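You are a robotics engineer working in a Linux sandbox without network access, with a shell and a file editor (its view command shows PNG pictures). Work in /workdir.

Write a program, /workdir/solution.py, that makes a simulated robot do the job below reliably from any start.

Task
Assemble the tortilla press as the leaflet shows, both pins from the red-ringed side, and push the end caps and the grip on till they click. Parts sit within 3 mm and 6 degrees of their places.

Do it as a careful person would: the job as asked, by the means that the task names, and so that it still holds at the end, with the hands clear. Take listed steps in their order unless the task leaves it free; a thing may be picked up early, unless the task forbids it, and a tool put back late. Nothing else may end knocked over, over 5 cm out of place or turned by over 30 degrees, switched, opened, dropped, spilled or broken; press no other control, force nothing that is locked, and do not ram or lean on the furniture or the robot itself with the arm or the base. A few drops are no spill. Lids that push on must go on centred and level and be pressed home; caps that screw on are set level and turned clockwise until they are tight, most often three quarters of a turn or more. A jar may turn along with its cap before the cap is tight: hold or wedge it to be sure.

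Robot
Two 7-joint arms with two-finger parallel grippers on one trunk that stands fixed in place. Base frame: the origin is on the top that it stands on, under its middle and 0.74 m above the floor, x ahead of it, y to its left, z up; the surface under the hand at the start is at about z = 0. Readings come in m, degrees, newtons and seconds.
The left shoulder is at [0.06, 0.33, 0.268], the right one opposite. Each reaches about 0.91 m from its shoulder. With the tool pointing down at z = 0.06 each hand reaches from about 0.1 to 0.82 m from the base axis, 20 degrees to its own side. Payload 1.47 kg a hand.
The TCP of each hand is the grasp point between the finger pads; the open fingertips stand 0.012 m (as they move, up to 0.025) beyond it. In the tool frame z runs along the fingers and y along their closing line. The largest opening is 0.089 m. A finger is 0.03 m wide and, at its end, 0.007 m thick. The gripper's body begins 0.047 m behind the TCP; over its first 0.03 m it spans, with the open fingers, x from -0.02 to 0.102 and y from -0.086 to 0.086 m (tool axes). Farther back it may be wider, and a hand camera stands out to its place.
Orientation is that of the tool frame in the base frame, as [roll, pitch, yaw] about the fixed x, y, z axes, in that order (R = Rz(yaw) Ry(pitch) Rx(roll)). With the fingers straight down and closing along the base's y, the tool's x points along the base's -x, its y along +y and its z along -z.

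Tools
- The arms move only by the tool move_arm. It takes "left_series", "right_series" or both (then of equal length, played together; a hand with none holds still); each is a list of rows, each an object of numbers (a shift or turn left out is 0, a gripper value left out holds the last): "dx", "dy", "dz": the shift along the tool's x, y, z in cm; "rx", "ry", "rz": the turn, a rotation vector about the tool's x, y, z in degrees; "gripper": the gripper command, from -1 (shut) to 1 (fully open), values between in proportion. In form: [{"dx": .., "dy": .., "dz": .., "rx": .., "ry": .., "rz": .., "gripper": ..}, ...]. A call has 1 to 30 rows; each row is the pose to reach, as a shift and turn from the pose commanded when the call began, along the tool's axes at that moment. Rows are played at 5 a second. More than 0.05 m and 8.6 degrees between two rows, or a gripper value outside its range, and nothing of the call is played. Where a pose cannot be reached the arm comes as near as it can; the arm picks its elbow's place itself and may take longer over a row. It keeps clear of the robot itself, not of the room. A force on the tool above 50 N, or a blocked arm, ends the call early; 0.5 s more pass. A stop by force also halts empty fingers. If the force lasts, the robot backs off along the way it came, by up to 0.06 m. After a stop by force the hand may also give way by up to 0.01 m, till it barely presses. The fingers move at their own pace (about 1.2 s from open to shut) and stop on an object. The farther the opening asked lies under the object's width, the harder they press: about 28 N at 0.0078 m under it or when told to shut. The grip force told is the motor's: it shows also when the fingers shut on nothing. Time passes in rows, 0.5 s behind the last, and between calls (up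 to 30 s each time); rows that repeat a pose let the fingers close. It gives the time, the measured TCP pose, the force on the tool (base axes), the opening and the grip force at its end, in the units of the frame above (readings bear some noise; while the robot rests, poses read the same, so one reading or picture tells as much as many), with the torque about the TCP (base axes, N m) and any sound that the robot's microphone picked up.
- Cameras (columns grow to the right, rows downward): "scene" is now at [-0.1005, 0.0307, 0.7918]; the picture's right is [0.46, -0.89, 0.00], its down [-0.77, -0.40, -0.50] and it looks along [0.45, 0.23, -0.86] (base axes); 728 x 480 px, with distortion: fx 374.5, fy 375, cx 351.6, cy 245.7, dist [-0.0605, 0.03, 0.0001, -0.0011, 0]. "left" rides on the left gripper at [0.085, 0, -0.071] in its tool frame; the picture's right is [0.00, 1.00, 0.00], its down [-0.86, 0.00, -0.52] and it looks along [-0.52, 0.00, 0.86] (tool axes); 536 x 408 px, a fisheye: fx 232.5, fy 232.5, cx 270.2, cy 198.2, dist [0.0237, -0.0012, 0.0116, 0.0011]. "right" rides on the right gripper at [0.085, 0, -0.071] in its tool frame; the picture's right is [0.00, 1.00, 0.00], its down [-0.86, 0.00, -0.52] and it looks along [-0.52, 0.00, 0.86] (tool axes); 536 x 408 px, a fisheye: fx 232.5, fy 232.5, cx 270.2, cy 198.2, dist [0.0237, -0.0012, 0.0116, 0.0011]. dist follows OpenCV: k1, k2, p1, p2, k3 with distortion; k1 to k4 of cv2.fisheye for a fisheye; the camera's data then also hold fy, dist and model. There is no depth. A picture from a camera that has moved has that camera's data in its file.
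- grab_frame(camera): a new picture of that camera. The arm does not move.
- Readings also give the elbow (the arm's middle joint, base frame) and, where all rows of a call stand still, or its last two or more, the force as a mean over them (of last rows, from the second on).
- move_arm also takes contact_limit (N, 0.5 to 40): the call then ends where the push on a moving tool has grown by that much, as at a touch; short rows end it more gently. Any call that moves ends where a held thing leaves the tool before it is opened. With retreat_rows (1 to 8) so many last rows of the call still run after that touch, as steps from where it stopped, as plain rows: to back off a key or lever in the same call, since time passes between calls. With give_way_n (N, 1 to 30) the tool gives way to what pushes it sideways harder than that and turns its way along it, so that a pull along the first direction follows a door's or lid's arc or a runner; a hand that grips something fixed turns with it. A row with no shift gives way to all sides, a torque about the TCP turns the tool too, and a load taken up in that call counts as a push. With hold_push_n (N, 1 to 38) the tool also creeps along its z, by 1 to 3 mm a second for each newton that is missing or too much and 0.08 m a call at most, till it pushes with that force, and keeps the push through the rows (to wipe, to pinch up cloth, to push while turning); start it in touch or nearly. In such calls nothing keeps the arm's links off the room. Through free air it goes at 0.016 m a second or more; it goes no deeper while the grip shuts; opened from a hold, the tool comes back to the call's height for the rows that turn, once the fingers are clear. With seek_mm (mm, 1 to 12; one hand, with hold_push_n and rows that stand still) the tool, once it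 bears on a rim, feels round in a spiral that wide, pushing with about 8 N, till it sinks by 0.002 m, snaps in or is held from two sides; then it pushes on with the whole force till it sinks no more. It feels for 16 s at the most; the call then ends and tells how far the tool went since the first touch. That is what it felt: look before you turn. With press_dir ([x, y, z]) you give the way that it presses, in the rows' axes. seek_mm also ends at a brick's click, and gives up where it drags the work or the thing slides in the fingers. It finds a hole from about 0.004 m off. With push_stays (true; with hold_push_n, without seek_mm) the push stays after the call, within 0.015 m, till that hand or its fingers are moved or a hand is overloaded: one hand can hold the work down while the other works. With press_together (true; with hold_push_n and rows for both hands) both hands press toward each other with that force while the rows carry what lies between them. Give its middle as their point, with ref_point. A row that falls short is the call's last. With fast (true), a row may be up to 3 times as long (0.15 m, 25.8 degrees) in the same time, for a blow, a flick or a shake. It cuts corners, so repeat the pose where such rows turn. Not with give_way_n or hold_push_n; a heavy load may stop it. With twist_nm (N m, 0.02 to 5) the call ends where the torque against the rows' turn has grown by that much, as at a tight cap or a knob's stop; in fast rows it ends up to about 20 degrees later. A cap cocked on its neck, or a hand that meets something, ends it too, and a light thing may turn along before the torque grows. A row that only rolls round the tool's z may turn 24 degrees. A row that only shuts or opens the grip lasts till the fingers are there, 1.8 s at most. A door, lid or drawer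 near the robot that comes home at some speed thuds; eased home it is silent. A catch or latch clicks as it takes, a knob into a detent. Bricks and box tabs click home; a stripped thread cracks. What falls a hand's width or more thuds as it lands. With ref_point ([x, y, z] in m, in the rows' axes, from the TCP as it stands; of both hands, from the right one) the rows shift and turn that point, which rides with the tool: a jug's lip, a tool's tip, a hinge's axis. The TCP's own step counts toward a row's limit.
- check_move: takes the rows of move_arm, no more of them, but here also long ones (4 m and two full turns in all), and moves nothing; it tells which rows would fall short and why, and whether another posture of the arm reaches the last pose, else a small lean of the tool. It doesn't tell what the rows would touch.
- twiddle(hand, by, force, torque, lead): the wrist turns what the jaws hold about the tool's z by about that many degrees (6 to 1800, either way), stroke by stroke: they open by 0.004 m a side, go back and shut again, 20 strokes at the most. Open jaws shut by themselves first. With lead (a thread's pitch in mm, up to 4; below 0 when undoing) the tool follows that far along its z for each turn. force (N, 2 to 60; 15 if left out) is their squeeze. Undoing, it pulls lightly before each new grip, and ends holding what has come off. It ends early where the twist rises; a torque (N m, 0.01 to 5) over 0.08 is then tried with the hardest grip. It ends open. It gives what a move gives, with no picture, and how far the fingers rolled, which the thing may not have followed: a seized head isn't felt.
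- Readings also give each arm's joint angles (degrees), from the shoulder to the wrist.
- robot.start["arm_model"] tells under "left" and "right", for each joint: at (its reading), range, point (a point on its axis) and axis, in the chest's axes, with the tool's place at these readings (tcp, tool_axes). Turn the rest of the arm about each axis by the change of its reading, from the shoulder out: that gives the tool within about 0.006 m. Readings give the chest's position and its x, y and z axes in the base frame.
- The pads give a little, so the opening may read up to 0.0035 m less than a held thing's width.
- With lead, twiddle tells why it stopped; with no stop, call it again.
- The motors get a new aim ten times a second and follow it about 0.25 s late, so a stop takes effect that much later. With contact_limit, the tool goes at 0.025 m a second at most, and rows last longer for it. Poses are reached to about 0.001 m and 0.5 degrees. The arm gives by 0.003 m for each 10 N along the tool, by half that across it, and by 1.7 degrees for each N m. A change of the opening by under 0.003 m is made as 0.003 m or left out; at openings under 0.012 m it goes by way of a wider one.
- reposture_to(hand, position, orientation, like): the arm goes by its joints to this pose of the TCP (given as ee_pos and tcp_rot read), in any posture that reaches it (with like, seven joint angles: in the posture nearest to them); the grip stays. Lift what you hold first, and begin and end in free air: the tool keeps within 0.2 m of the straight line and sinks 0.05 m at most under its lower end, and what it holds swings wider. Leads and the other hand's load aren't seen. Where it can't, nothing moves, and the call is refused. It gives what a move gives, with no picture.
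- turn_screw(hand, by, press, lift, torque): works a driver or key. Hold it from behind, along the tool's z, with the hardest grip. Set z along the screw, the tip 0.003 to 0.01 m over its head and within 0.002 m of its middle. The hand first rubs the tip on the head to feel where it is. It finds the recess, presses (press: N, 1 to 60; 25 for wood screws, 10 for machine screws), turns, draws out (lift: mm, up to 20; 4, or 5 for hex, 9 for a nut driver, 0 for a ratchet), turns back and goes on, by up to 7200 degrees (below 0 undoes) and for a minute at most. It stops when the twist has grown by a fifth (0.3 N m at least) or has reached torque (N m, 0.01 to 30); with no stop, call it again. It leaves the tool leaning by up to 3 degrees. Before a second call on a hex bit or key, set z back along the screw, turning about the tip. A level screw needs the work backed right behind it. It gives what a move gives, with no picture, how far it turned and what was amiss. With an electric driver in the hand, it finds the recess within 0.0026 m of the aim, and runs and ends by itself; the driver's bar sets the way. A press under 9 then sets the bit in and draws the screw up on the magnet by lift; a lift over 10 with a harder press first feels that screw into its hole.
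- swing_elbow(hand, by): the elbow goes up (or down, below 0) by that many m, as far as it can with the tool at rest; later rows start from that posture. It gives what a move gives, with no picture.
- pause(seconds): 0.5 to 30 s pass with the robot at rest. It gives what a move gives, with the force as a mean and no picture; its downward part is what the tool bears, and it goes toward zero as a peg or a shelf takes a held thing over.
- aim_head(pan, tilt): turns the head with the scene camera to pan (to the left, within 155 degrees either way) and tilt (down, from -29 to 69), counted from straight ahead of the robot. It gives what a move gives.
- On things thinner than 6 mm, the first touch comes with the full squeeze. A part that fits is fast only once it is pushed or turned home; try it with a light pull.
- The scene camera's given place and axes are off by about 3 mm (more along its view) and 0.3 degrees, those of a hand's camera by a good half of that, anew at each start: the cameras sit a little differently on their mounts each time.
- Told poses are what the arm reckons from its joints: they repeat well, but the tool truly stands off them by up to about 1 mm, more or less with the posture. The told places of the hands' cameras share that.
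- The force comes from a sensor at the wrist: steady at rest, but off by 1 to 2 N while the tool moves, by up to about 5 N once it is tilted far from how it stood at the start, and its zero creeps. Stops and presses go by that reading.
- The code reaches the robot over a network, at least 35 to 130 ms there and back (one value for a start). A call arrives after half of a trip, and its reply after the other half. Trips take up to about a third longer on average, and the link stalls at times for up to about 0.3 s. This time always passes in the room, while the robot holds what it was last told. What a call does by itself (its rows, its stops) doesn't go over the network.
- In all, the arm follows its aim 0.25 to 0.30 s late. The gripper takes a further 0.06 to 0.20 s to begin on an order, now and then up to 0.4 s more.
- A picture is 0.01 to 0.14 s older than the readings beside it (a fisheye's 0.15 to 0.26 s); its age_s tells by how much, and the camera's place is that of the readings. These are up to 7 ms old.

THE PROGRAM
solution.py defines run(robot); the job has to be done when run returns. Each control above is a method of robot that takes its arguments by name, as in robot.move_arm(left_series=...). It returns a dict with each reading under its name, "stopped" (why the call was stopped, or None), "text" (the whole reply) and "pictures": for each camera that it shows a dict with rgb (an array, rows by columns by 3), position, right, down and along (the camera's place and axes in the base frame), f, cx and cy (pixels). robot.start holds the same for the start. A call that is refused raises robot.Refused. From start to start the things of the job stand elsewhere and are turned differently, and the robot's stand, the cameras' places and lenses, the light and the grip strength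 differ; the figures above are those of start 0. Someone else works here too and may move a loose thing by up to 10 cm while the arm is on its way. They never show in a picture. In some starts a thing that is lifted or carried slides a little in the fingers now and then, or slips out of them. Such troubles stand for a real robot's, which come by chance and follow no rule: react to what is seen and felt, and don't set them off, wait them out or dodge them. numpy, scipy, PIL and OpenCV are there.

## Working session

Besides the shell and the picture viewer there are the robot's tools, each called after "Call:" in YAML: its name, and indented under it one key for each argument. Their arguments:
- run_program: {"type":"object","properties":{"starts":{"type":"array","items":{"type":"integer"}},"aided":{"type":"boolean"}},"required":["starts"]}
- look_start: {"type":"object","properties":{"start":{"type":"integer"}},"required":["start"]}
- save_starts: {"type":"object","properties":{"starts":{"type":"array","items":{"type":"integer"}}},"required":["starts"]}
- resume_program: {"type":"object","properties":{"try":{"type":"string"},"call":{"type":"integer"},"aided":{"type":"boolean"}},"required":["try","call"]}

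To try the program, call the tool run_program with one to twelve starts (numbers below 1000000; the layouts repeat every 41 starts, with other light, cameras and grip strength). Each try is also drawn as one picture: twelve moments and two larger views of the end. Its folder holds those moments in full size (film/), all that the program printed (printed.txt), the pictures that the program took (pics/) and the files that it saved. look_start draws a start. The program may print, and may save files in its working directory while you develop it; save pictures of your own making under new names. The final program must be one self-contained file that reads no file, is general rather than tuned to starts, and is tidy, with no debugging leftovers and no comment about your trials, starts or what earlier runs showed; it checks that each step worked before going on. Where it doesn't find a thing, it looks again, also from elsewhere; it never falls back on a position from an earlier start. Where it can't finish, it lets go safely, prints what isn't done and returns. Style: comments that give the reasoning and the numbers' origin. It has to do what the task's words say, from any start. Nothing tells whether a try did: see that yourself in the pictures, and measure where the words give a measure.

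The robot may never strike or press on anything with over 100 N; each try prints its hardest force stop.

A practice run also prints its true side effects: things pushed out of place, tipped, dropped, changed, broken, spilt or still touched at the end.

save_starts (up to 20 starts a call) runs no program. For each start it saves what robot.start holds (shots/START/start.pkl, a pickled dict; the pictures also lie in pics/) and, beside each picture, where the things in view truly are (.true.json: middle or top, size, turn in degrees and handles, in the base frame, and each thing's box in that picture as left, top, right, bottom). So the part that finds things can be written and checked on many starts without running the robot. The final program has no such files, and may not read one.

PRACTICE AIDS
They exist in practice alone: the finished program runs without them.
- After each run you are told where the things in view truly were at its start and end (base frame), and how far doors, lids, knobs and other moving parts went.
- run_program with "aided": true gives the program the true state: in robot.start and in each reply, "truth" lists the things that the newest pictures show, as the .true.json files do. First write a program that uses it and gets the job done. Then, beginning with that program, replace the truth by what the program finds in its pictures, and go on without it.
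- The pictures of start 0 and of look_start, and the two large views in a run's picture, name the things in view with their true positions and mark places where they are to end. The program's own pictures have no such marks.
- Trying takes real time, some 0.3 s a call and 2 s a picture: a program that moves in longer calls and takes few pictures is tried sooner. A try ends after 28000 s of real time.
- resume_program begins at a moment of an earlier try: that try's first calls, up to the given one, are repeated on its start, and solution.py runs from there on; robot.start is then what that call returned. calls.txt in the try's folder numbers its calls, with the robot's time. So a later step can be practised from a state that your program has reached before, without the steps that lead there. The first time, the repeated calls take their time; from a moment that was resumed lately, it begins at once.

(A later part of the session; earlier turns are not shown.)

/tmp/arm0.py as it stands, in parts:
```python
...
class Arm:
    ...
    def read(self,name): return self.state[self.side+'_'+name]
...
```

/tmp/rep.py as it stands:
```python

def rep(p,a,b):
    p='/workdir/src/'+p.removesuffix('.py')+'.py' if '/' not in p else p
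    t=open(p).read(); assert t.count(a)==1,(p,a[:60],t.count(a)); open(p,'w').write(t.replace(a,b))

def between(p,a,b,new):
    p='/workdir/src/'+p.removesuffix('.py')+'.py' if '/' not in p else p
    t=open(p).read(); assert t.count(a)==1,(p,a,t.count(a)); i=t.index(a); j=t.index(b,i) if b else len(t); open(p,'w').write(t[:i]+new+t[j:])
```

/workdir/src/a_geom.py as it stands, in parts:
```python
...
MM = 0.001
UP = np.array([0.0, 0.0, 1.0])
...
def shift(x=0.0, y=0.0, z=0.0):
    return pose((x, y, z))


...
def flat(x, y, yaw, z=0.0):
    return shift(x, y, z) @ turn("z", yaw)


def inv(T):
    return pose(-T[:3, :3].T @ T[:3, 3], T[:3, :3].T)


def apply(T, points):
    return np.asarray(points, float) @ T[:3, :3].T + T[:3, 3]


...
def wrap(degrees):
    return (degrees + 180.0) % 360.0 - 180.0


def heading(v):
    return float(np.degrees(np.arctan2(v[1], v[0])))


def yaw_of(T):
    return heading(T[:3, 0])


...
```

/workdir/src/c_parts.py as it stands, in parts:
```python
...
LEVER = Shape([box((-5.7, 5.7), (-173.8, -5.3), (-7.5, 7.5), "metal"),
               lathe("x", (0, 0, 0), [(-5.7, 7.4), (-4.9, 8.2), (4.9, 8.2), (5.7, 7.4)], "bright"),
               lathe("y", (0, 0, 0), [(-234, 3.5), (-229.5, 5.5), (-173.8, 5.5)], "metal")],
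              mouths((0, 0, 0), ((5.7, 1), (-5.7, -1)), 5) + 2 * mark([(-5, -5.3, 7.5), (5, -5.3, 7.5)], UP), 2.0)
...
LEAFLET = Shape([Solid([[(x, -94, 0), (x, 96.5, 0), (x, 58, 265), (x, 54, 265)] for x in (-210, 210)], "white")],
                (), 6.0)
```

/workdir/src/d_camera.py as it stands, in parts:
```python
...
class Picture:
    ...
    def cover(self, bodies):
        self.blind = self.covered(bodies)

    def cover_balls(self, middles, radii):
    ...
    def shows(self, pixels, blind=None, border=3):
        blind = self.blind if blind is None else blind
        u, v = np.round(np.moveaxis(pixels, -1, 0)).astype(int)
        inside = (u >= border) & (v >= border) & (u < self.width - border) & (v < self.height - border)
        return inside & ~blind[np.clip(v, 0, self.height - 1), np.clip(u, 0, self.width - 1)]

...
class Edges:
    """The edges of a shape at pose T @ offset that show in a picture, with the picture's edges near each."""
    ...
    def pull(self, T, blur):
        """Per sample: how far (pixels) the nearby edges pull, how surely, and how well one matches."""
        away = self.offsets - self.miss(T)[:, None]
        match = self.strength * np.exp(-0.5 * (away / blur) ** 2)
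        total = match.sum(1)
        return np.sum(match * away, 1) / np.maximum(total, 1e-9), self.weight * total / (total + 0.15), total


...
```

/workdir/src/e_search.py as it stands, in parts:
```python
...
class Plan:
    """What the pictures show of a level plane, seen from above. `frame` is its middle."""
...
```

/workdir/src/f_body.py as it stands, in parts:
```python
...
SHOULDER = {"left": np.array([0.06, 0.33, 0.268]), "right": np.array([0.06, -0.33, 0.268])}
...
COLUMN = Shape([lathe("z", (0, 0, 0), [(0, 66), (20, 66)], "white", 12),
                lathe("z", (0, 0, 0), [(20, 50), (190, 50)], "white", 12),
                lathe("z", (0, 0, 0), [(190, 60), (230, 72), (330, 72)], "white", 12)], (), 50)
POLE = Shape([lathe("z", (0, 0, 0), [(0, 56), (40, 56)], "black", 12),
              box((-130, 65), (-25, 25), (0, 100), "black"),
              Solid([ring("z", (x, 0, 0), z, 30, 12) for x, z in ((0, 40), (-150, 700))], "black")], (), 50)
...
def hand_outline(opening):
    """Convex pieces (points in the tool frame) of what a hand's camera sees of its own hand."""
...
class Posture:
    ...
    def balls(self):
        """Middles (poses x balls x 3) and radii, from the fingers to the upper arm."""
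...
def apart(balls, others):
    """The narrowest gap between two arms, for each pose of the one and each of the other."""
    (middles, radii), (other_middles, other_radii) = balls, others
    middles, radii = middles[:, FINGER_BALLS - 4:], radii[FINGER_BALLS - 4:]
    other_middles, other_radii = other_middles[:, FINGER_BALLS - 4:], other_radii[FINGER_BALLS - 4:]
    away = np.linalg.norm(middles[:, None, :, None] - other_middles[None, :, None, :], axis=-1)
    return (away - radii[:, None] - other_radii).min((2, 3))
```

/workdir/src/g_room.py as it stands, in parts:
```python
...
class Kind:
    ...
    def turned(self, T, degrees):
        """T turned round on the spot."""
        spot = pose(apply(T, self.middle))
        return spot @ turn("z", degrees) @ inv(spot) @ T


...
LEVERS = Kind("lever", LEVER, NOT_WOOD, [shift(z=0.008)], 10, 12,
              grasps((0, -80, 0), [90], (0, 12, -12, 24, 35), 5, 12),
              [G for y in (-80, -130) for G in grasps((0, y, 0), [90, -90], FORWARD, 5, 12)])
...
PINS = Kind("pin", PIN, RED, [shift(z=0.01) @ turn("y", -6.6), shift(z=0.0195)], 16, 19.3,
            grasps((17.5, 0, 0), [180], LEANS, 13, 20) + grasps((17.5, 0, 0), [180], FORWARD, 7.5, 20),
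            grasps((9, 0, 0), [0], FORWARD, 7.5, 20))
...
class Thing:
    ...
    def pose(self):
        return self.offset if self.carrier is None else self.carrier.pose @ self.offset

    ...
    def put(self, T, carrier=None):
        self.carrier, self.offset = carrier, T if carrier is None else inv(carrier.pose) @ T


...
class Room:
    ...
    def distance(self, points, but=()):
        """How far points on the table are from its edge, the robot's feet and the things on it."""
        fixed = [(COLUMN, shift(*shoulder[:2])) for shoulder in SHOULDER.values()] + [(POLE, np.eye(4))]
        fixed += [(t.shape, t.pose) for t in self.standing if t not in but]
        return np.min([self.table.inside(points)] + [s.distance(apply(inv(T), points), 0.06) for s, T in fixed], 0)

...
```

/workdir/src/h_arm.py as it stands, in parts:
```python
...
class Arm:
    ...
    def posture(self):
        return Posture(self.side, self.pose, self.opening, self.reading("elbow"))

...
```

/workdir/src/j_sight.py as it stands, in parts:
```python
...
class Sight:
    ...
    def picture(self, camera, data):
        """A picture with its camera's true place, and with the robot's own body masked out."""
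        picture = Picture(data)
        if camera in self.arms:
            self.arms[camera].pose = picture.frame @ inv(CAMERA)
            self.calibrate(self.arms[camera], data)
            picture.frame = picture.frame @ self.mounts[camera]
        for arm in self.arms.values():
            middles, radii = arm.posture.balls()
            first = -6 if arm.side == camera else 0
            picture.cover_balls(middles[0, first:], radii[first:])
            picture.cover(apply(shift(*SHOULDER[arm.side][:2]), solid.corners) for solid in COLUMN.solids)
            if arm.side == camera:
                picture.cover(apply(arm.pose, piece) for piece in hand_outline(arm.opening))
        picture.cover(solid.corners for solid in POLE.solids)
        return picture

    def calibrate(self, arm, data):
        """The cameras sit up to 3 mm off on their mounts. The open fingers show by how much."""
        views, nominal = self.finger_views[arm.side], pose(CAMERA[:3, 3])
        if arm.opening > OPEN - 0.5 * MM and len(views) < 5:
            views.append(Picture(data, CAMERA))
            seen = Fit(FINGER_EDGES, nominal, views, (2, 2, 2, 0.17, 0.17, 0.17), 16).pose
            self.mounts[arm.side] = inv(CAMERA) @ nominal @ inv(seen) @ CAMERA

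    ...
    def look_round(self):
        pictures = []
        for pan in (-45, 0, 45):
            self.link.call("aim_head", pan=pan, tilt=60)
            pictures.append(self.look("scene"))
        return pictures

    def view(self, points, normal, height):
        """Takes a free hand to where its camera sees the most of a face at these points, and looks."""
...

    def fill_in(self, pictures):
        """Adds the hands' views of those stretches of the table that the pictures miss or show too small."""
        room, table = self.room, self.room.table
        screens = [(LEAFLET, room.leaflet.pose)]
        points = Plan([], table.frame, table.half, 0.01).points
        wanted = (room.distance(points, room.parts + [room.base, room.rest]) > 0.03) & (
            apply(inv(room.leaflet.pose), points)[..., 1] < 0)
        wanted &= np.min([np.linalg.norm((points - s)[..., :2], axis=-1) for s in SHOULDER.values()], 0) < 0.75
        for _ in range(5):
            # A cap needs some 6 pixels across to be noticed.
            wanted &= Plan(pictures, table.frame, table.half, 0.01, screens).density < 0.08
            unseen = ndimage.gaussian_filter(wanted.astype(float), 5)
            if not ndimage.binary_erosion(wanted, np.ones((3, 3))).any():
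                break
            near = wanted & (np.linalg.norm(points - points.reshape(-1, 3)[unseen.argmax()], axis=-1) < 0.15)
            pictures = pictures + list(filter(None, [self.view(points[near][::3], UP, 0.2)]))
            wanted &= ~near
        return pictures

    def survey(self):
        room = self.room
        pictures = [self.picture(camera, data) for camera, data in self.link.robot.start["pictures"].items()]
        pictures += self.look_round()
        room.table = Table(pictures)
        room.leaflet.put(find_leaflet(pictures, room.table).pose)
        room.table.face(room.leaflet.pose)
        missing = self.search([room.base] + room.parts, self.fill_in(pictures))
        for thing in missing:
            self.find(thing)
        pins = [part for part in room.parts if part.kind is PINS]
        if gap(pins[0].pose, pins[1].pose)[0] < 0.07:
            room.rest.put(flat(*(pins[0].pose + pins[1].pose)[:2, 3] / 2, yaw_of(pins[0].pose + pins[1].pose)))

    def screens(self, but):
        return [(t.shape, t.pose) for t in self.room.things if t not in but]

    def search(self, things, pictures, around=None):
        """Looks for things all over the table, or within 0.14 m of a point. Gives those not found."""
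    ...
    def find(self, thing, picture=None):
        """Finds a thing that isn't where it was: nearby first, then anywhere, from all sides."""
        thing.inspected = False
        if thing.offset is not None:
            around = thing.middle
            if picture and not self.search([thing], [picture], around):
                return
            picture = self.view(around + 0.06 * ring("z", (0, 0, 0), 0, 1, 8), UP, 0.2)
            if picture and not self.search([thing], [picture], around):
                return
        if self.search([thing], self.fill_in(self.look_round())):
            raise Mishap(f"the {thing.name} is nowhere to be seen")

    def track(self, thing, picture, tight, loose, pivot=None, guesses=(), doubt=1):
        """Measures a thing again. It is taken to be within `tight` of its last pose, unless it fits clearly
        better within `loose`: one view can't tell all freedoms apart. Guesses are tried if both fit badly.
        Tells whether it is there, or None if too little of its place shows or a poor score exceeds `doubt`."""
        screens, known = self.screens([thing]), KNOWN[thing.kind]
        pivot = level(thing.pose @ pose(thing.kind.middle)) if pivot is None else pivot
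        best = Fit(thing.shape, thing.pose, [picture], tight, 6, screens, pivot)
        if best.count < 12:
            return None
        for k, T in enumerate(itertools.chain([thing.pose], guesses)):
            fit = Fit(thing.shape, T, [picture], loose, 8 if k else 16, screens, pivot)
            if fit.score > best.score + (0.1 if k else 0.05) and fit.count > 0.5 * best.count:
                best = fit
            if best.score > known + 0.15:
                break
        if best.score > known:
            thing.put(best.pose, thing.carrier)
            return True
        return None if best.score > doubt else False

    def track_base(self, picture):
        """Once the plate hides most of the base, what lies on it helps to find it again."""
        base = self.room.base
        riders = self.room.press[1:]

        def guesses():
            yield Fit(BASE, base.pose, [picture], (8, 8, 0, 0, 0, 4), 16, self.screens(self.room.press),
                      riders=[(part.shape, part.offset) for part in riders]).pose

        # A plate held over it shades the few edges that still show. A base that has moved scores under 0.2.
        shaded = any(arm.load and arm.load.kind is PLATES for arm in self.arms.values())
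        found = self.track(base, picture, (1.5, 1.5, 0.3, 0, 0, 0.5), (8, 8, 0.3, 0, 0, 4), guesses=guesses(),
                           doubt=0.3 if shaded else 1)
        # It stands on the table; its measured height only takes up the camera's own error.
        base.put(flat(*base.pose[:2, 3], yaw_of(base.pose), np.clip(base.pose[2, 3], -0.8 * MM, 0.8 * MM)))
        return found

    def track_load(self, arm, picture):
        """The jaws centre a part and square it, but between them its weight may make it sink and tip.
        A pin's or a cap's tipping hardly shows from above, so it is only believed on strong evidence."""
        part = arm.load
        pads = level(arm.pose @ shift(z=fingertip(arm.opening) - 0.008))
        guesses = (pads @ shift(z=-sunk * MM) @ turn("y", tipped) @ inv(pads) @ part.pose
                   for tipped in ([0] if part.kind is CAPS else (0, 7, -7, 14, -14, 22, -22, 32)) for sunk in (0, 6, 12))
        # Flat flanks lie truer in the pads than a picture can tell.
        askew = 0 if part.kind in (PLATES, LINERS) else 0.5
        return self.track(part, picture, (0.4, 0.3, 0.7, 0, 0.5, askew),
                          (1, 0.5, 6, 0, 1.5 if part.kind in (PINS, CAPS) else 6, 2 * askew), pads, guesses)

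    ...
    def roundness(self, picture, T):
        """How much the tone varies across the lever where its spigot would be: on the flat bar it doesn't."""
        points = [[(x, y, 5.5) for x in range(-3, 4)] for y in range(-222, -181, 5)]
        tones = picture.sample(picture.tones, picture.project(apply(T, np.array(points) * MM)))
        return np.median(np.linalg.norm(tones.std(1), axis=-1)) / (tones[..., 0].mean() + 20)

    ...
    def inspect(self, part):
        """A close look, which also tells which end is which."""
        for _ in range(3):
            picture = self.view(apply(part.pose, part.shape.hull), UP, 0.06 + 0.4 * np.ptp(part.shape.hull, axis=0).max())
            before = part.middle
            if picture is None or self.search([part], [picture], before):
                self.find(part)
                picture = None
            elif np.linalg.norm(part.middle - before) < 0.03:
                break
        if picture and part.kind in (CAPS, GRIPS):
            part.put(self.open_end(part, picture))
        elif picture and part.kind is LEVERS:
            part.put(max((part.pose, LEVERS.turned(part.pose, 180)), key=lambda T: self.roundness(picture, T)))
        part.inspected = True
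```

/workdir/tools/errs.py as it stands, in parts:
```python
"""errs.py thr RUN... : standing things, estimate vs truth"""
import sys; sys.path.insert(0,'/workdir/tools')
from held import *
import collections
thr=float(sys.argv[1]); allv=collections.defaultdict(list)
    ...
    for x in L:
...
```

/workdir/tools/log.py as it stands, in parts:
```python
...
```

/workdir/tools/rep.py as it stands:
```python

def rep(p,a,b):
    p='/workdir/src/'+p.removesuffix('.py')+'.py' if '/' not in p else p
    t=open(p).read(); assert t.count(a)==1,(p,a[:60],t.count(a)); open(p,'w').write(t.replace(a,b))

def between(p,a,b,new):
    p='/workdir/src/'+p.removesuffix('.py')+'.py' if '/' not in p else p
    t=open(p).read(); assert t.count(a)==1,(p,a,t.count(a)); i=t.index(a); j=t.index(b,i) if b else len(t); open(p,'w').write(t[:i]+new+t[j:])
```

View /tmp/show.png

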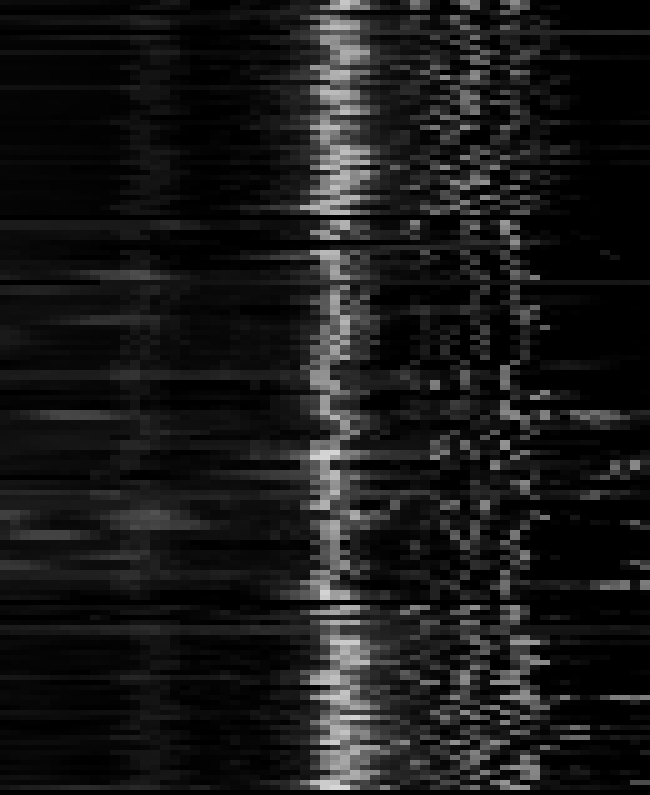

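```bash
cd /workdir && python3 - <<'E'
exec(open('/workdir/tools/rep.py').read())
# lever: endwise scan
rep('j_sight','''        if best.score > known:
            thing.put(best.pose, thing.carrier)
            return True
''','''        if best.score > known:
            thing.put(self.endwise(picture, best.pose, screens) if thing.kind is LEVERS else best.pose, thing.carrier)
            return True
''')
rep('j_sight','''    def track_base(self, picture):''','''    def endwise(self, picture, T, screens):
        """The lever's long edges fit anywhere along it, and the gleam on its eye can pass for the bar's end.
        So it is slid along with only the edges across it counting. To move it takes 2.5 more of their samples."""
        def evidence(slid):
            edges = Edges(picture, LEVER, slid, 2, screens)
            crosswise = edges.weight * (np.abs(LEVER.tangents[edges.index, 1]) < 0.7)
            return crosswise @ (np.minimum(edges.pull(slid, 0.9)[2], 1) - 0.3)

        shifts = np.arange(-24, 25) * 0.75 * MM
        found = np.array([evidence(T @ shift(0, by)) for by in shifts])
        return T @ shift(0, shifts[found.argmax()]) if found.max() > found[22:27].max() + 2.5 else T

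    def track_base(self, picture):''')

# the rest
between('j_sight','        pins = [part for part in room.parts if part.kind is PINS]\n','    def screens','''        self.place_rest()

    def place_rest(self):
        """The rest, wood on wood, hardly shows. It stands under the shafts of the two pins, 59 mm apart."""
        a, b = (part for part in self.room.parts if part.kind is PINS)
        if a.carrier is b.carrier is None and abs(np.linalg.norm(a.middle - b.middle) - 0.059) < 0.01:
            yaw = heading(a.middle - b.middle) + 90
            yaw += 180 * (abs(wrap(yaw - yaw_of(a.pose + b.pose))) > 90)
            self.room.rest.put(flat(*(a.middle + b.middle)[:2] / 2, yaw) @ pose(-PINS.middle))

''')
rep('j_sight','''        return [(t.shape, t.pose) for t in self.room.things if t not in but]
''','''        return [(t.shape, t.pose) for t in self.room.things if t not in but and t is not self.room.rest]
''')
rep('j_sight','''            part.put(max((part.pose, LEVERS.turned(part.pose, 180)), key=lambda T: self.roundness(picture, T)))
''','''            part.put(max((part.pose, LEVERS.turned(part.pose, 180)), key=lambda T: self.roundness(picture, T)))
        elif part.kind is PINS:
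            self.place_rest()
''')

# thorough second search
between('j_sight','    def fill_in(self','    def survey','''    def fill_in(self, pictures, sought=None):
        """Adds the hands' views of those stretches of the table that the pictures miss or show too small:
        of the wide ones, or, for a thing that is still sought, of every nook."""
        room, table = self.room, self.room.table
        points = Plan([], table.frame, table.half, 0.01).points
        wanted = np.min([np.linalg.norm((points - s)[..., :2], axis=-1) for s in SHOULDER.values()], 0) < 0.75
        if sought:
            screens = self.screens([sought])
            wanted &= room.distance(points, [sought]) > 0.01
        else:
            screens = [(LEAFLET, room.leaflet.pose)]
            wanted &= room.distance(points, room.parts + [room.base, room.rest]) > 0.03
            wanted &= apply(inv(room.leaflet.pose), points)[..., 1] < 0
        for _ in range(8 if sought else 5):
            # A cap needs some 6 pixels across to be noticed.
            wanted &= Plan(pictures, table.frame, table.half, 0.01, screens).density < 0.08
            if not ndimage.binary_erosion(wanted, np.ones((1, 1) if sought else (3, 3))).any():
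                break
            unseen = ndimage.gaussian_filter(wanted.astype(float), 5) * wanted
            near = wanted & (np.linalg.norm(points - points.reshape(-1, 3)[unseen.argmax()], axis=-1) < 0.15)
            pictures = pictures + list(filter(None, [self.view(points[near][::3], UP, 0.2)]))
            wanted &= ~near
        return pictures

''')
rep('j_sight','''        if self.search([thing], self.fill_in(self.look_round())):
            raise Mishap''','''        pictures = self.fill_in(self.look_round())
        if self.search([thing], pictures) and self.search([thing], self.fill_in(pictures, thing)):
            raise Mishap''')

# a held part is in front of everything but its own hand
between('j_sight','        for arm in self.arms.values():\n            middles, radii = arm.posture.balls()','    def calibrate','''            picture.cover(apply(self.arms[camera].pose, piece) for piece in hand_outline(self.arms[camera].opening))
        picture.near = copy.copy(picture)
        for arm in self.arms.values():
            middles, radii = arm.posture.balls()
            first = -6 if arm.side == camera else 0
            picture.cover_balls(middles[0, first:], radii[first:])
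            picture.cover(apply(shift(*SHOULDER[arm.side][:2]), solid.corners) for solid in COLUMN.solids)
        picture.cover(solid.corners for solid in POLE.solids)
        return picture

''')
rep('j_sight','''        """A picture with its camera's true place, and with the robot's own body masked out."""''','''        """A picture with its camera's true place, and with the robot's own body masked out.
        Its `near` twin is for what the hand holds, which nothing but that hand can hide."""''')
rep('j_sight','''        return self.track(part, picture, (0.4, 0.3, 0.7, 0, 0.5, askew),''','''        return self.track(part, picture.near, (0.4, 0.3, 0.7, 0, 0.5, askew),''')
E
sed -n 12,34p src/j_sight.py; grep -n "Mishap" -B12 runs/021_start36/trace.txt | cut -c1-140 | head -60; grep -n "short by\|Mishap" runs/021_start31/trace.txt | head -20; grep -c . runs/021_start40/trace.txt;  grep "^#\|short\|lowered" runs/021_start40/trace.txt | cut -c1-60 | paste -sd'|' | cut -c1-3000
```

```text
class Sight:
    def __init__(self, link, room, arms):
        self.link, self.room, self.arms = link, room, arms
        self.mounts = {side: np.eye(4) for side in arms}
        self.finger_views = {side: [] for side in arms}

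    def picture(self, camera, data):
        """A picture with its camera's true place, and with the robot's own body masked out.
        Its `near` twin is for what the hand holds, which nothing but that hand can hide."""
        picture = Picture(data)
        if camera in self.arms:
            self.arms[camera].pose = picture.frame @ inv(CAMERA)
            self.calibrate(self.arms[camera], data)
            picture.frame = picture.frame @ self.mounts[camera]
            picture.cover(apply(self.arms[camera].pose, piece) for piece in hand_outline(self.arms[camera].opening))
        picture.near = copy.copy(picture)
        for arm in self.arms.values():
            middles, radii = arm.posture.balls()
            first = -6 if arm.side == camera else 0
            picture.cover_balls(middles[0, first:], radii[first:])
            picture.cover(apply(shift(*SHOULDER[arm.side][:2]), solid.corners) for solid in COLUMN.solids)
        picture.cover(solid.corners for solid in POLE.solids)
23-#34 t=64.0 present right
24-   #36 track plate held True 0.91/0.91 n=280 d=(-0.2 0.8 -0.9 | 0.3 -0.0 0.0)
25-   #36 track base True 0.82/0.82 n=70 d=(0.1 0.3 -0.0 | 0.0 0.0 -0.0)
26-   #37 t=72.4 r lim=5 F=[0.3, 0.4, -4.8] w=0.0159 
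27-   #38 track plate held True 0.91/0.91 n=286 d=(-0.0 0.1 -0.1 | -0.0 0.0 0.0)
28-   #38 track base True 0.63/0.60 n=101 d=(0.2 0.1 -0.1 | 0.0 0.0 -0.0)
29-   #39 t=74.0 r lim=5 F=[0.5, 0.2, -4.9] w=0.0159 
30-   #40 t=77.2 r lim=7 F=[0.0, 0.6, -2.8] w=0.0159 TOUCH
31-   lowered to -0.8
32-   #43 track base True 0.68/0.67 n=164 d=(0.1 -3.3 -0.1 | 0.0 0.0 0.0)
33-   #43 track plate True 0.85/0.85 n=335 d=(0.2 3.9 -0.7 | 0.0 0.0 -0.3)
34-   seated plate False (0.2 3.9 -0.7 | 0.0 0.0 -0.3)
35:Mishap: the plate isn't quite in its place
--
41-#51 t=90.9 present right
42-   #53 track plate held True 0.90/0.90 n=276 d=(-0.3 -0.7 -0.9 | 0.0 0.0 0.0)
43-   #53 track base True 0.78/0.78 n=106 d=(0.1 3.0 -0.0 | 0.0 0.0 0.0)
44-   #54 t=94.5 r lim=5 F=[0.1, 0.5, -4.9] w=0.0159 
45-   #55 track plate held True 0.89/0.89 n=282 d=(-0.0 -0.1 -0.0 | 0.1 0.0 -0.0)
46-   #55 track base True 0.67/0.66 n=113 d=(-0.0 0.2 -0.1 | 0.0 0.0 -0.0)
47-   #56 t=96.0 r lim=5 F=[0.2, 0.3, -4.6] w=0.0159 
48-   #57 t=98.9 r lim=7 F=[0.0, -0.1, -2.6] w=0.0159 TOUCH
49-   lowered to -0.9
50-   #60 track base True 0.71/0.71 n=212 d=(-0.0 -2.8 -0.1 | 0.0 0.0 0.1)
51-   #60 track plate True 0.85/0.85 n=332 d=(0.1 4.0 -0.6 | 0.0 0.0 -0.6)
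52-   seated plate False (0.1 4.0 -0.6 | 0.0 0.0 -0.6)
53:Mishap: the plate isn't quite in its place
80:   short by 53.3
89:   short by 48.4
115:Mishap: the pin didn't go through
129:   short by -0.2
146:   short by 1.9
184:   short by -0.5
200:   short by 1.6
213:   short by 2.2
235:   short by -0.4
250:   short by 2.3
280:   short by 45.8
282:   short by 6.8
284:   short by -0.8
286:   short by -3.0
333
#13 t=25.2 recover |#13 t=25.2 inspect base|#15 t=40.7 pick liner left lean 0 at (429.6 -268.1 0.0 | 0.0|#23 t=60.6 present left|   lowered to 1.6|#32 t=73.8 pick plate left lean 0 at (464.0 172.5 0.0 | 0.0 |#38 t=83.9 present left|   lowered to -0.1|#47 t=98.5 make_reachable |#47 t=98.5 inspect lever|#49 t=102.5 inspect grip|#53 t=108.5 inspect pin|#55 t=111.3 inspect pin|#57 t=113.1 inspect cap|#65 t=137.5 inspect cap|#69 t=141.6 pick pin right lean 0 at (363.8 -429.9 19.5 | 0.|#76 t=155.9 present right|   short by -0.6|#85 t=173.1 pick cap right lean 24 at (194.7 -419.4 10.6 | 0|#91 t=185.0 lay right|   lowered to 0.7|#96 t=193.4 pick cap right lean 0 at (228.0 -503.0 10.6 | 0.|#102 t=203.2 present right|   short by 2.1|#112 t=221.2 recover |#114 t=224.3 lay right|   lowered to 0.0|#120 t=239.3 pick pin left lean 0 at (446.3 -31.2 39.0 | 0.0|#127 t=255.9 present left|   short by -0.7|#136 t=268.9 pick cap right lean 0 at (227.7 -502.2 10.6 | 0|#142 t=277.4 present right|   short by 1.5|#153 t=298.0 recover |#154 t=299.7 lay right|   lowered to 0.3|#160 t=314.5 pick pin left lean 0 at (446.3 -28.3 39.0 | 0.0|#167 t=327.7 present left|   short by -1.2|#176 t=340.6 pick cap right lean 0 at (228.3 -502.8 10.6 | 0|#182 t=348.7 present right|   short by 1.3|#194 t=369.4 click_cap pin cap|#202 t=385.6 pick lever left lean 0 at (492.9 325.8 8.0 | 0.|#209 t=398.9 present left|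   lowered to 0.1|#219 t=414.4 pick pin right lean 0 at (420.2 -445.0 19.5 | 0|#225 t=423.1 present right|   short by -0.2|#235 t=442.9 pick cap left lean 12 at (214.0 -337.5 10.6 | 0|#242 t=459.6 lay left|   lowered to 1.6|#248 t=469.1 pick cap right lean 0 at (343.4 -309.4 10.6 | 0|#255 t=482.0 present right|   short by 1.4|#265 t=496.8 recover |#266 t=498.1 lay right|   lowered to 0.3|#271 t=508.7 pick pin left lean 0 at (216.1 -31.3 62.0 | 0.0|#278 t=524.1 present left|   short by -0.8|#287 t=536.0 pick cap right lean 0 at (343.5 -311.8 10.6 | 0|#293 t=543.9 present right|   short by 2.2|#303 t=558.9 recover |#304 t=560.4 lay right|   lowered to -0.4|#309 t=571.0 pick pin left lean 0 at (216.2 -29.5 62.0 | 0.0|#316 t=584.0 present left|   short by -0.8|#325 t=595.8 pick cap right lean 0 at (344.0 -311.7 10.6 | 0|#331 t=603.7 present right|   short by 1.8|#342 t=619.4 click_cap pin cap|#350 t=635.4 pick grip left lean 0 at (534.8 388.5 11.0 | 0.|#356 t=645.6 present left|   short by 45.2|   short by 5.7|   short by -1.2
```

```bash
cd /workdir && export OMP_NUM_THREADS=1 OPENBLAS_NUM_THREADS=1; python3 tools/errs.py 1.8 21 | cut -c1-130 | head -70; sed -n '/^#102 /,/^#112 /p;/^#182 /,/^#194 /p' runs/021_start40/trace.txt | cut -c1-130; cat tools/caps.py | head -30; python3 tools/show.py 21:36 base 200 38 43 43r
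```

```text
021:29 116 lever H [0.69 0.69] [ 1.2 -1.6 -0.8] [ 1.3 -1.9 -0.4]
021:29 118 lever H [0.69 0.67] [ 1.4 -2.3  0. ] [ 1.3 -2.4  0.3]
021:29 118 base  [0.79 0.79] [ 0.5 -1.5 -0.6] [ 0.8 -2.  -0.5]
021:29 123 base  [0.77 0.77] [ 0.8 -2.  -0.5] [ 1.2 -2.  -0.4]
021:29 123 lever  [0.79 0.8 ] [ 1.1 -2.  -0.4] [ 1.4 -2.2 -0.2]
021:29 177 base  [0.77 0.78] [-0.8 -0.4 -0.7] [ 0.4 -2.  -0.6]
021:30 198 lever  [0.89 0.94] [ 1.8 -9.8  0. ] [  1.1 -11.4   0. ]
021:30 205 lever H [0.58 0.53] [  0.8 -10.6   0. ] [  1.  -11.    0.2]
021:30 207 lever H [0.62 0.64] [  0.7 -11.   -0.1] [  0.7 -11.2  -0.1]
021:30 212 lever  [0.76 0.76] [  1.6 -11.6  -0.3] [  1.6 -11.1  -0.2]
021:30 274 lever  [0.44 0.43] [  1.1 -13.   -0.6] [  0.9 -12.9  -0.6]
021:30 276 lever  [0.53 0.54] [ -0.2 -13.4   2.4] [ -0.4 -13.3   2.4]
021:30 278 lever  [0.47 0.53] [ -0.3 -13.3   2.4] [ -0.2 -12.1   2.4]
021:30 280 lever  [0.41 0.4 ] [ -0.1 -12.    2.4] [ -0.2 -11.8   2.4]
021:30 289 lever  [0.48 0.52] [  0.3 -12.4   2.4] [  0.2 -12.3   2.4]
021:31 94 base  [0.18 0.54 0.32 0.55] [-0.5 -1.7 -0.1] [-2.2  1.2 -0. ]
021:31 96 base  [0.57 0.59 0.46 0.21] [-2.2  1.2 -0. ] [-3.1  0.4 -0. ]
021:31 100 base  [0.57 0.61 0.39 0.18] [-4.4 -0.3 -0. ] [-4.1 -0.5  0. ]
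021:31 102 base  [0.62 0.65] [-4.1 -0.5  0. ] [-3.8 -0.7  0.1]
021:31 283 base  [0.85 0.84] [ 0.6 -0.9 -0.1] [ 2.4 -0.  -0.3]
021:31 283 lever  [0.6  0.64] [ 2.2 -1.1 -0.3] [ 1.9 -0.4 -0.3]
021:32 243 base  [0.85 0.85] [ 1.1 -1.5 -0.3] [ 1.9 -0.1 -0.3]
021:35 28 plate  [0.89 0.89] [ 0.2 -1.3 -0. ] [-0.  -2.7 -0. ]
021:35 104 lever  [0.95 0.95] [-0.2 -1.3  0. ] [ 0.9 -2.1  0. ]
021:35 110 base  [0.84 0.84] [-0.7 -1.4 -0.8] [-0.5 -2.1 -0.8]
021:35 117 base  [0.82 0.82] [-1.2 -1.4 -0.8] [-0.6 -1.9 -0.8]
021:35 117 lever  [0.62 0.62] [ 0.3 -1.8 -0.8] [ 0.2 -2.4 -0.7]
021:35 165 lever  [0.44 0.5 ] [-0.5 -3.  -0.8] [-0.7 -1.9 -0.8]
021:36 43 base  [0.68 0.67] [ 0.2 -0.1 -0.7] [ 0.1  3.1 -0.7]
021:36 60 base  [0.71 0.71] [ 0.1 -0.  -0.6] [ 0.1  2.8 -0.5]
021:36 142 base  [0.9 0.9] [ 0.2  0.6 -0.6] [ 0.  -2.  -0.8]
021:39 46 base  [0.85 0.85] [ 0.8  1.  -0. ] [ 0.6  1.9 -0.2]
021:40 27 base  [0.9 0.9] [ 0.5  0.1 -0. ] [ 0.3  2.5 -0.2]
021:40 360 lever  [0.41 0.44] [ 0.  -2.1 -0.8] [ 0.  -2.2 -0.8]
liner 25 [ 0.02  0.12 -0.27 -0.  ] [0.5  0.7  0.37 0.38]
linerH 24 [-0.35  0.11 -0.82 -0.12] [0.51 0.63 0.46 0.42]
base 344 [ 0.16 -0.2  -0.56 -0.17] [0.71 0.73 0.25 0.52]
plate 38 [ 0.11 -0.01  0.11  0.13] [0.58 0.99 0.24 0.39]
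plateH 33 [ 0.06  0.06  0.19 -0.11] [0.54 0.82 0.47 0.35]
lever 46 [ 0.28 -2.38 -0.17 -0.06] [0.85 4.22 0.84 0.38]
leverH 18 [ 0.23 -1.98 -0.09  0.06] [0.74 3.31 0.49 0.35]
#102 t=203.2 present right
   #105 track cap held True 0.99/1.00 n=25 d=(-0.2 0.0 0.3 | 0.0 0.0 0.0)
   #105 track base True 0.89/0.55 n=144 d=(0.7 0.3 0.1 | 0.0 0.0 0.1)
   #106 t=215.6 r lim=5 F=[0.4, -0.1, 0.0] w=0.0209 
   #107 track cap held True 1.00/1.00 n=22 d=(-0.1 0.0 -0.0 | 0.0 0.0 0.0)
   #107 track base True 0.85/0.85 n=155 d=(-0.5 -0.1 0.3 | 0.0 0.0 0.0)
   #108 t=217.1 r lim=5 F=[0.2, -0.2, 0.0] w=0.0209 
   #109 t=219.0 r lim=5 F=[0.5, -3.1, 0.3] w=0.0209 
   short by 2.1
   #110 track pin True 0.34/0.36/0.32/0.55/0.97 n=59 d=(8.2 -0.1 0.1 | 0.0 0.0 -0.0)
   #111 t=221.2 r lim=10 F=[0.3, -0.1, 0.0] w=0.0209 
   #112 track pin True 0.91/0.91 n=59 d=(-0.8 -0.1 -0.1 | 0.0 0.0 0.0)
   seated pin False (6.7 -0.1 -0.1 | 0.0 0.0 0.1)
#112 t=221.2 recover 
#182 t=348.7 present right
   #186 track cap held True 0.97/1.00 n=25 d=(-0.3 -0.0 0.4 | 0.0 0.0 -0.0)
   #186 track base True 0.90/0.61 n=169 d=(-0.1 -0.3 0.1 | 0.0 0.0 -0.2)
   #187 t=363.4 r lim=5 F=[0.0, -0.2, 0.0] w=0.0209 
   #188 track cap held True 0.99/1.00 n=23 d=(-0.1 0.0 -0.0 | 0.0 0.0 0.0)
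   #188 track base True 0.87/0.87 n=153 d=(-0.2 -0.2 0.2 | 0.0 0.0 -0.1)
   #189 t=364.8 r lim=5 F=[0.0, -0.2, 0.1] w=0.0209 
   #190 t=366.8 r lim=5 F=[0.0, -3.5, 0.7] w=0.0209 
   short by 1.3
   #191 track pin True 0.61/0.98 n=58 d=(3.7 -0.0 -0.1 | 0.0 0.0 -0.2)
   #194 track base True 0.88/0.57 n=225 d=(0.5 0.0 0.1 | 0.0 0.0 -0.1)
   #194 track cap True 1.00/1.00 n=27 d=(-0.1 -0.1 0.0 | 0.0 0.0 -0.0)
   seated cap True (-0.1 -0.1 0.0 | 0.0 0.0 -0.0)
#194 t=369.4 click_cap pin cap
"""At each cap push: true heights of cap and pin, and how far the pin went."""
import sys; sys.path.insert(0,'/workdir/tools')
from held import *
def things(r):
    t=r.get('truth'); return (t.get('things') if isinstance(t,dict) else t) or []
def near(r,name,p):
    c=[x for x in things(r) if name in x['name']]
    return min(c,key=lambda x:np.linalg.norm(np.array(x['centre'])-p)) if c else None
for d in sorted(sum([glob.glob(f'/workdir/runs/{int(r):03d}_*') for r in sys.argv[1:]],[])):
    run=d.split('/')[-1].replace('_start',':'); L=pickle.load(open(d+'/log.pkl','rb')); C=calls(L); T=[x[1] for x in L if x[0]=='track']
    for a,t in enumerate(T):
        if t['name']=='pin' and not t['held'] and a>2 and T[a-1]['name']=='base' and T[a-2]['name']=='cap' and T[a-2]['held'] and t['n']>T[a-1]['n']:
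            h=T[a-2]; p=h['after'][:3,3]; r0,r1=C[h['n']][2],C[t['n']][2]
            c0,c1,p0,p1=near(r0,'cap',p),near(r1,'cap',p),near(r0,'press pin',p),near(r1,'press pin',p)
            if not c1 or not p1 or not p0: continue
            side='left' if 'left_series' in C[t['n']-1][1] else 'right'; r=C[t['n']-1][2]; B=T[a-1]['after']
            mv=(np.array(p1['centre'])-p0['centre'])@B[:3,0]*1000; lat=(np.array(c1['centre'])-p1['centre'])@B[:3,1]*1000
            z=lambda x:(x['centre'][2]*1000+sum(x['foot_top_z'])*1000)/3
            hand=pose(r[side+'_ee_pos'],Rotation.from_euler('xyz',r[side+'_tcp_rot'],True).as_matrix()); est=hand@inv(h['hand'])@h['after']
            print(run,t['n'],side[0],'w %.1f'%(r[side+'_opening']*1000),'cap z %.1f tilt %d pin z %.1f dz %.1f lat %.1f'%(z(c1),c1['tilt'],z(p1),z(c1)-z(p1),lat),'est %.1f base %.1f'%(apply(est,(-0.009,0,0))[2]*1000,B[2,3]*1000),'pin moved %.0f'%mv,'F',np.round(np.array(r[side+'_wrist_force'])@B[:3,:3],1))
```

View /tmp/show.png

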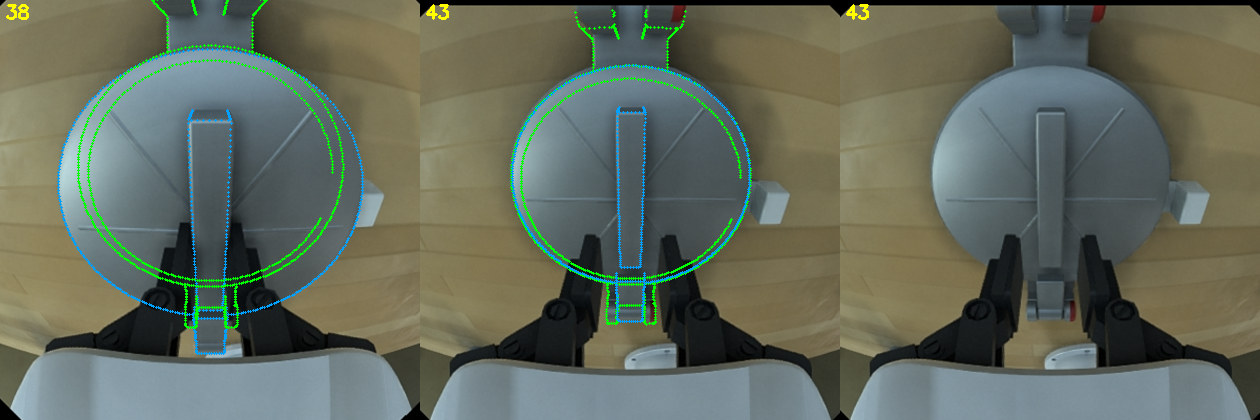

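```bash
cd /workdir && export OMP_NUM_THREADS=1 OPENBLAS_NUM_THREADS=1; python3 tools/caps.py 20 21 | cut -c1-150 | sort -t' ' -k15,15n | awk '{print $1,$2,$3,"dz",$15,"lat",$17,"tilt",$10,"capz",$8,"est",$19,"base",$21,"moved",$24,$26,$27,$28,$29}'
```

```text
020:18 272 l dz -0.7 lat -0.4 tilt 85 capz 61.0 est 60.8 base 0.4 moved 9 [ 0.1 -0. 0.1]
021:40 151 r dz -0.7 lat 0.4 tilt 84 capz 38.0 est 38.7 base 0.9 moved 10 [-2.8 0.4 0.8] 
021:40 301 r dz -0.3 lat -0.7 tilt 83 capz 61.0 est 60.5 base 0.9 moved 10 [-1.2 -0.1 -0.1] 
020:19 135 r dz 0.0 lat 0.0 tilt 83 capz 38.7 est 38.0 base 0.0 moved 9 [-2.6 0.5 1.5] 
020:24 153 l dz 0.0 lat 0.2 tilt 84 capz 39.0 est 38.3 base 0.4 moved 3 [-0.6 0.3 0.1] 
021:30 147 r dz 0.0 lat 0.2 tilt 81 capz 38.7 est 38.4 base 0.9 moved 10 [-2. 0.1 0. ]
021:31 161 r dz 0.0 lat 0.3 tilt 85 capz 39.0 est 38.0 base 0.6 moved 3 [-0.8 0.2 0.2] 
021:34 217 r dz 0.0 lat -0.2 tilt 83 capz 61.7 est 61.2 base 0.5 moved 9 [-3.1 1.5 1.9] 
021:40 110 r dz 0.0 lat 0.4 tilt 83 capz 39.0 est 39.1 base 1.1 moved 9 [-3.1 -0.5 0.3] 
020:18 165 l dz 0.3 lat -0.2 tilt 85 capz 39.0 est 38.6 base 0.2 moved 3 [-1.5 -0.8 -0.2] 
020:18 235 l dz 0.3 lat -0.4 tilt 83 capz 62.0 est 61.6 base 0.3 moved 7 [-2. 0.2 0.2] 
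020:19 125 r dz 0.3 lat 0.5 tilt 83 capz 39.0 est 38.5 base 0.0 moved 5 [-1.6 0.2 0. ]
020:19 256 l dz 0.3 lat 0.4 tilt 84 capz 62.0 est 61.4 base 0.1 moved 3 [-3.7 0.2 1.1] 
020:21 122 r dz 0.3 lat 0.1 tilt 85 capz 39.3 est 38.5 base 0.6 moved 3 [-0.6 0.6 0.1] 
020:23 276 l dz 0.3 lat 0.6 tilt 84 capz 62.0 est 62.0 base 0.3 moved 3 [-3.3 -0.2 2.1] 
020:28 185 r dz 0.3 lat -0.2 tilt 84 capz 62.0 est 61.8 base 0.5 moved 4 [-3.5 -1.3 0.5] 
021:30 110 r dz 0.3 lat 0.2 tilt 80 capz 39.0 est 39.0 base 0.7 moved 10 [-2.2 -0. 0. ]
021:30 241 r dz 0.3 lat 0.1 tilt 84 capz 62.3 est 62.0 base 0.4 moved 3 [-3.7 -0.8 0.8] 
021:31 217 r dz 0.3 lat 0.0 tilt 84 capz 62.0 est 61.7 base 0.4 moved 5 [-3.4 1.3 0. ]
021:31 226 r dz 0.3 lat -0.9 tilt 84 capz 62.0 est 61.0 base 0.4 moved 5 [-3.2 0.4 0.2] 
021:32 149 r dz 0.3 lat -0.6 tilt 83 capz 61.7 est 61.7 base 0.5 moved 8 [-0.2 0.5 0.5] 
021:32 186 r dz 0.3 lat -0.5 tilt 84 capz 62.0 est 61.6 base 0.6 moved 6 [-3.9 1.2 0.1] 
021:32 93 r dz 0.3 lat 0.7 tilt 85 capz 39.3 est 39.2 base 0.6 moved 3 [-2.9 1.8 -0.3] 
021:34 110 r dz 0.3 lat -0.2 tilt 84 capz 39.3 est 39.1 base 0.9 moved 3 [-3.4 0.1 1.4] 
021:34 178 r dz 0.3 lat -0.2 tilt 83 capz 62.0 est 61.8 base 0.5 moved 8 [-3. 1.3 0. ]
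021:35 90 r dz 0.3 lat 0.3 tilt 84 capz 39.0 est 38.6 base 1.0 moved 3 [-1.5 0.2 0. ]
021:38 114 l dz 0.3 lat -0.1 tilt 84 capz 38.7 est 38.3 base 0.4 moved 3 [-4. -0.3 1.6] 
021:40 191 r dz 0.3 lat 0.3 tilt 84 capz 39.0 est 39.5 base 1.0 moved 3 [-3.5 0. 0.7] 
020:18 309 l dz 0.7 lat 0.4 tilt 83 capz 62.7 est 62.4 base 0.3 moved 3 [-1.8 1.1 0.3] 
020:20 132 r dz 0.7 lat -0.6 tilt 84 capz 39.7 est 39.2 base 0.8 moved 4 [ 0.1 -0. -0.1]
020:23 174 r dz 0.7 lat -0.2 tilt 84 capz 39.3 est 38.4 base 0.6 moved 6 [-3.1 0.2 -1. ]
020:25 110 r dz 0.7 lat -0.3 tilt 84 capz 39.3 est 38.8 base 1.0 moved 3 [ 0.5 -0.4 0.1]
020:26 118 l dz 0.7 lat -0.2 tilt 84 capz 39.0 est 38.6 base 0.6 moved 7 [-0.5 -0.3 -0.3] 
020:26 222 l dz 0.7 lat -0.3 tilt 84 capz 62.3 est 62.1 base 0.6 moved 3 [-1.4 -0.2 0.3] 
020:27 258 l dz 0.7 lat 0.1 tilt 83 capz 62.7 est 61.9 base 0.4 moved 3 [-2.7 1.3 -0.2] 
021:34 256 r dz 0.7 lat -0.3 tilt 84 capz 62.7 est 62.6 base 0.6 moved 3 [-3.1 0.9 0.1] 
021:36 202 r dz 0.7 lat -0.2 tilt 84 capz 62.7 est 62.1 base 0.7 moved 3 [-4.4 1.5 -1.1] 
021:40 263 r dz 0.7 lat 0.3 tilt 84 capz 62.0 est 61.9 base 0.8 moved 8 [-1.1 -0.4 -0.2] 
021:40 339 r dz 0.7 lat 0.2 tilt 84 capz 62.3 est 62.4 base 0.9 moved 3 [-1.2 -0.5 -0.1] 
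020:19 175 r dz 1.0 lat 0.3 tilt 84 capz 40.0 est 38.8 base 0.2 moved 3 [-3.1 -0.7 -1.2] 
020:24 247 l dz 1.0 lat 0.1 tilt 84 capz 63.0 est 60.7 base 0.1 moved 3 [-4.3 -0.8 0.9] 
020:25 175 r dz 1.0 lat -0.3 tilt 84 capz 62.7 est 62.1 base 0.7 moved 2 [-3.8 -0.7 -0.1] 
020:26 157 r dz 1.0 lat -0.4 tilt 81 capz 40.0 est 38.6 base 0.8 moved 3 [-0.4 -0.3 -0.4] 
020:27 180 l dz 1.0 lat -0.1 tilt 84 capz 40.0 est 38.0 base 0.1 moved 4 [ 0.4 0.5 -0.7]
020:28 120 r dz 1.0 lat -0.2 tilt 85 capz 40.0 est 38.9 base 0.8 moved 3 [-0.4 -0.3 -0.3] 
021:29 152 r dz 1.0 lat -0.4 tilt 83 capz 62.7 est 61.9 base 0.6 moved 3 [-2.2 -1.2 0.9] 
021:29 96 r dz 1.0 lat 0.7 tilt 84 capz 40.0 est 39.0 base 0.7 moved 2 [-0.4 0.2 -0.5] 
021:30 184 r dz 1.0 lat 0.1 tilt 84 capz 40.0 est 39.6 base 0.9 moved 3 [-4.4 0.9 0.5] 
021:32 223 r dz 1.0 lat -0.3 tilt 83 capz 63.0 est 62.2 base 0.4 moved 3 [-2.9 1.5 0.2] 
021:35 145 r dz 1.0 lat -0.6 tilt 84 capz 63.0 est 62.4 base 0.8 moved 3 [-3.3 1.9 0.2] 
021:36 147 l dz 1.0 lat 0.1 tilt 84 capz 40.0 est 39.3 base 1.0 moved 3 [-0.8 0.5 0.4] 
021:31 263 r dz 1.3 lat -0.7 tilt 81 capz 63.3 est 62.5 base 0.3 moved 3 [-4.6 0.5 -0.3] 
021:38 186 r dz 1.3 lat 0.0 tilt 81 capz 63.3 est 61.6 base 0.6 moved 3 [-0.7 0.2 -0.6] 
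020:23 212 r dz 1.7 lat -0.6 tilt 84 capz 40.7 est 39.7 base 0.7 moved 4 [ 0.1 0.1 -0.1]
020:23 136 r dz 2.0 lat -0.7 tilt 77 capz 41.0 est 38.9 base 0.5 moved 4 [ 0.2 -0. -0.2]
```

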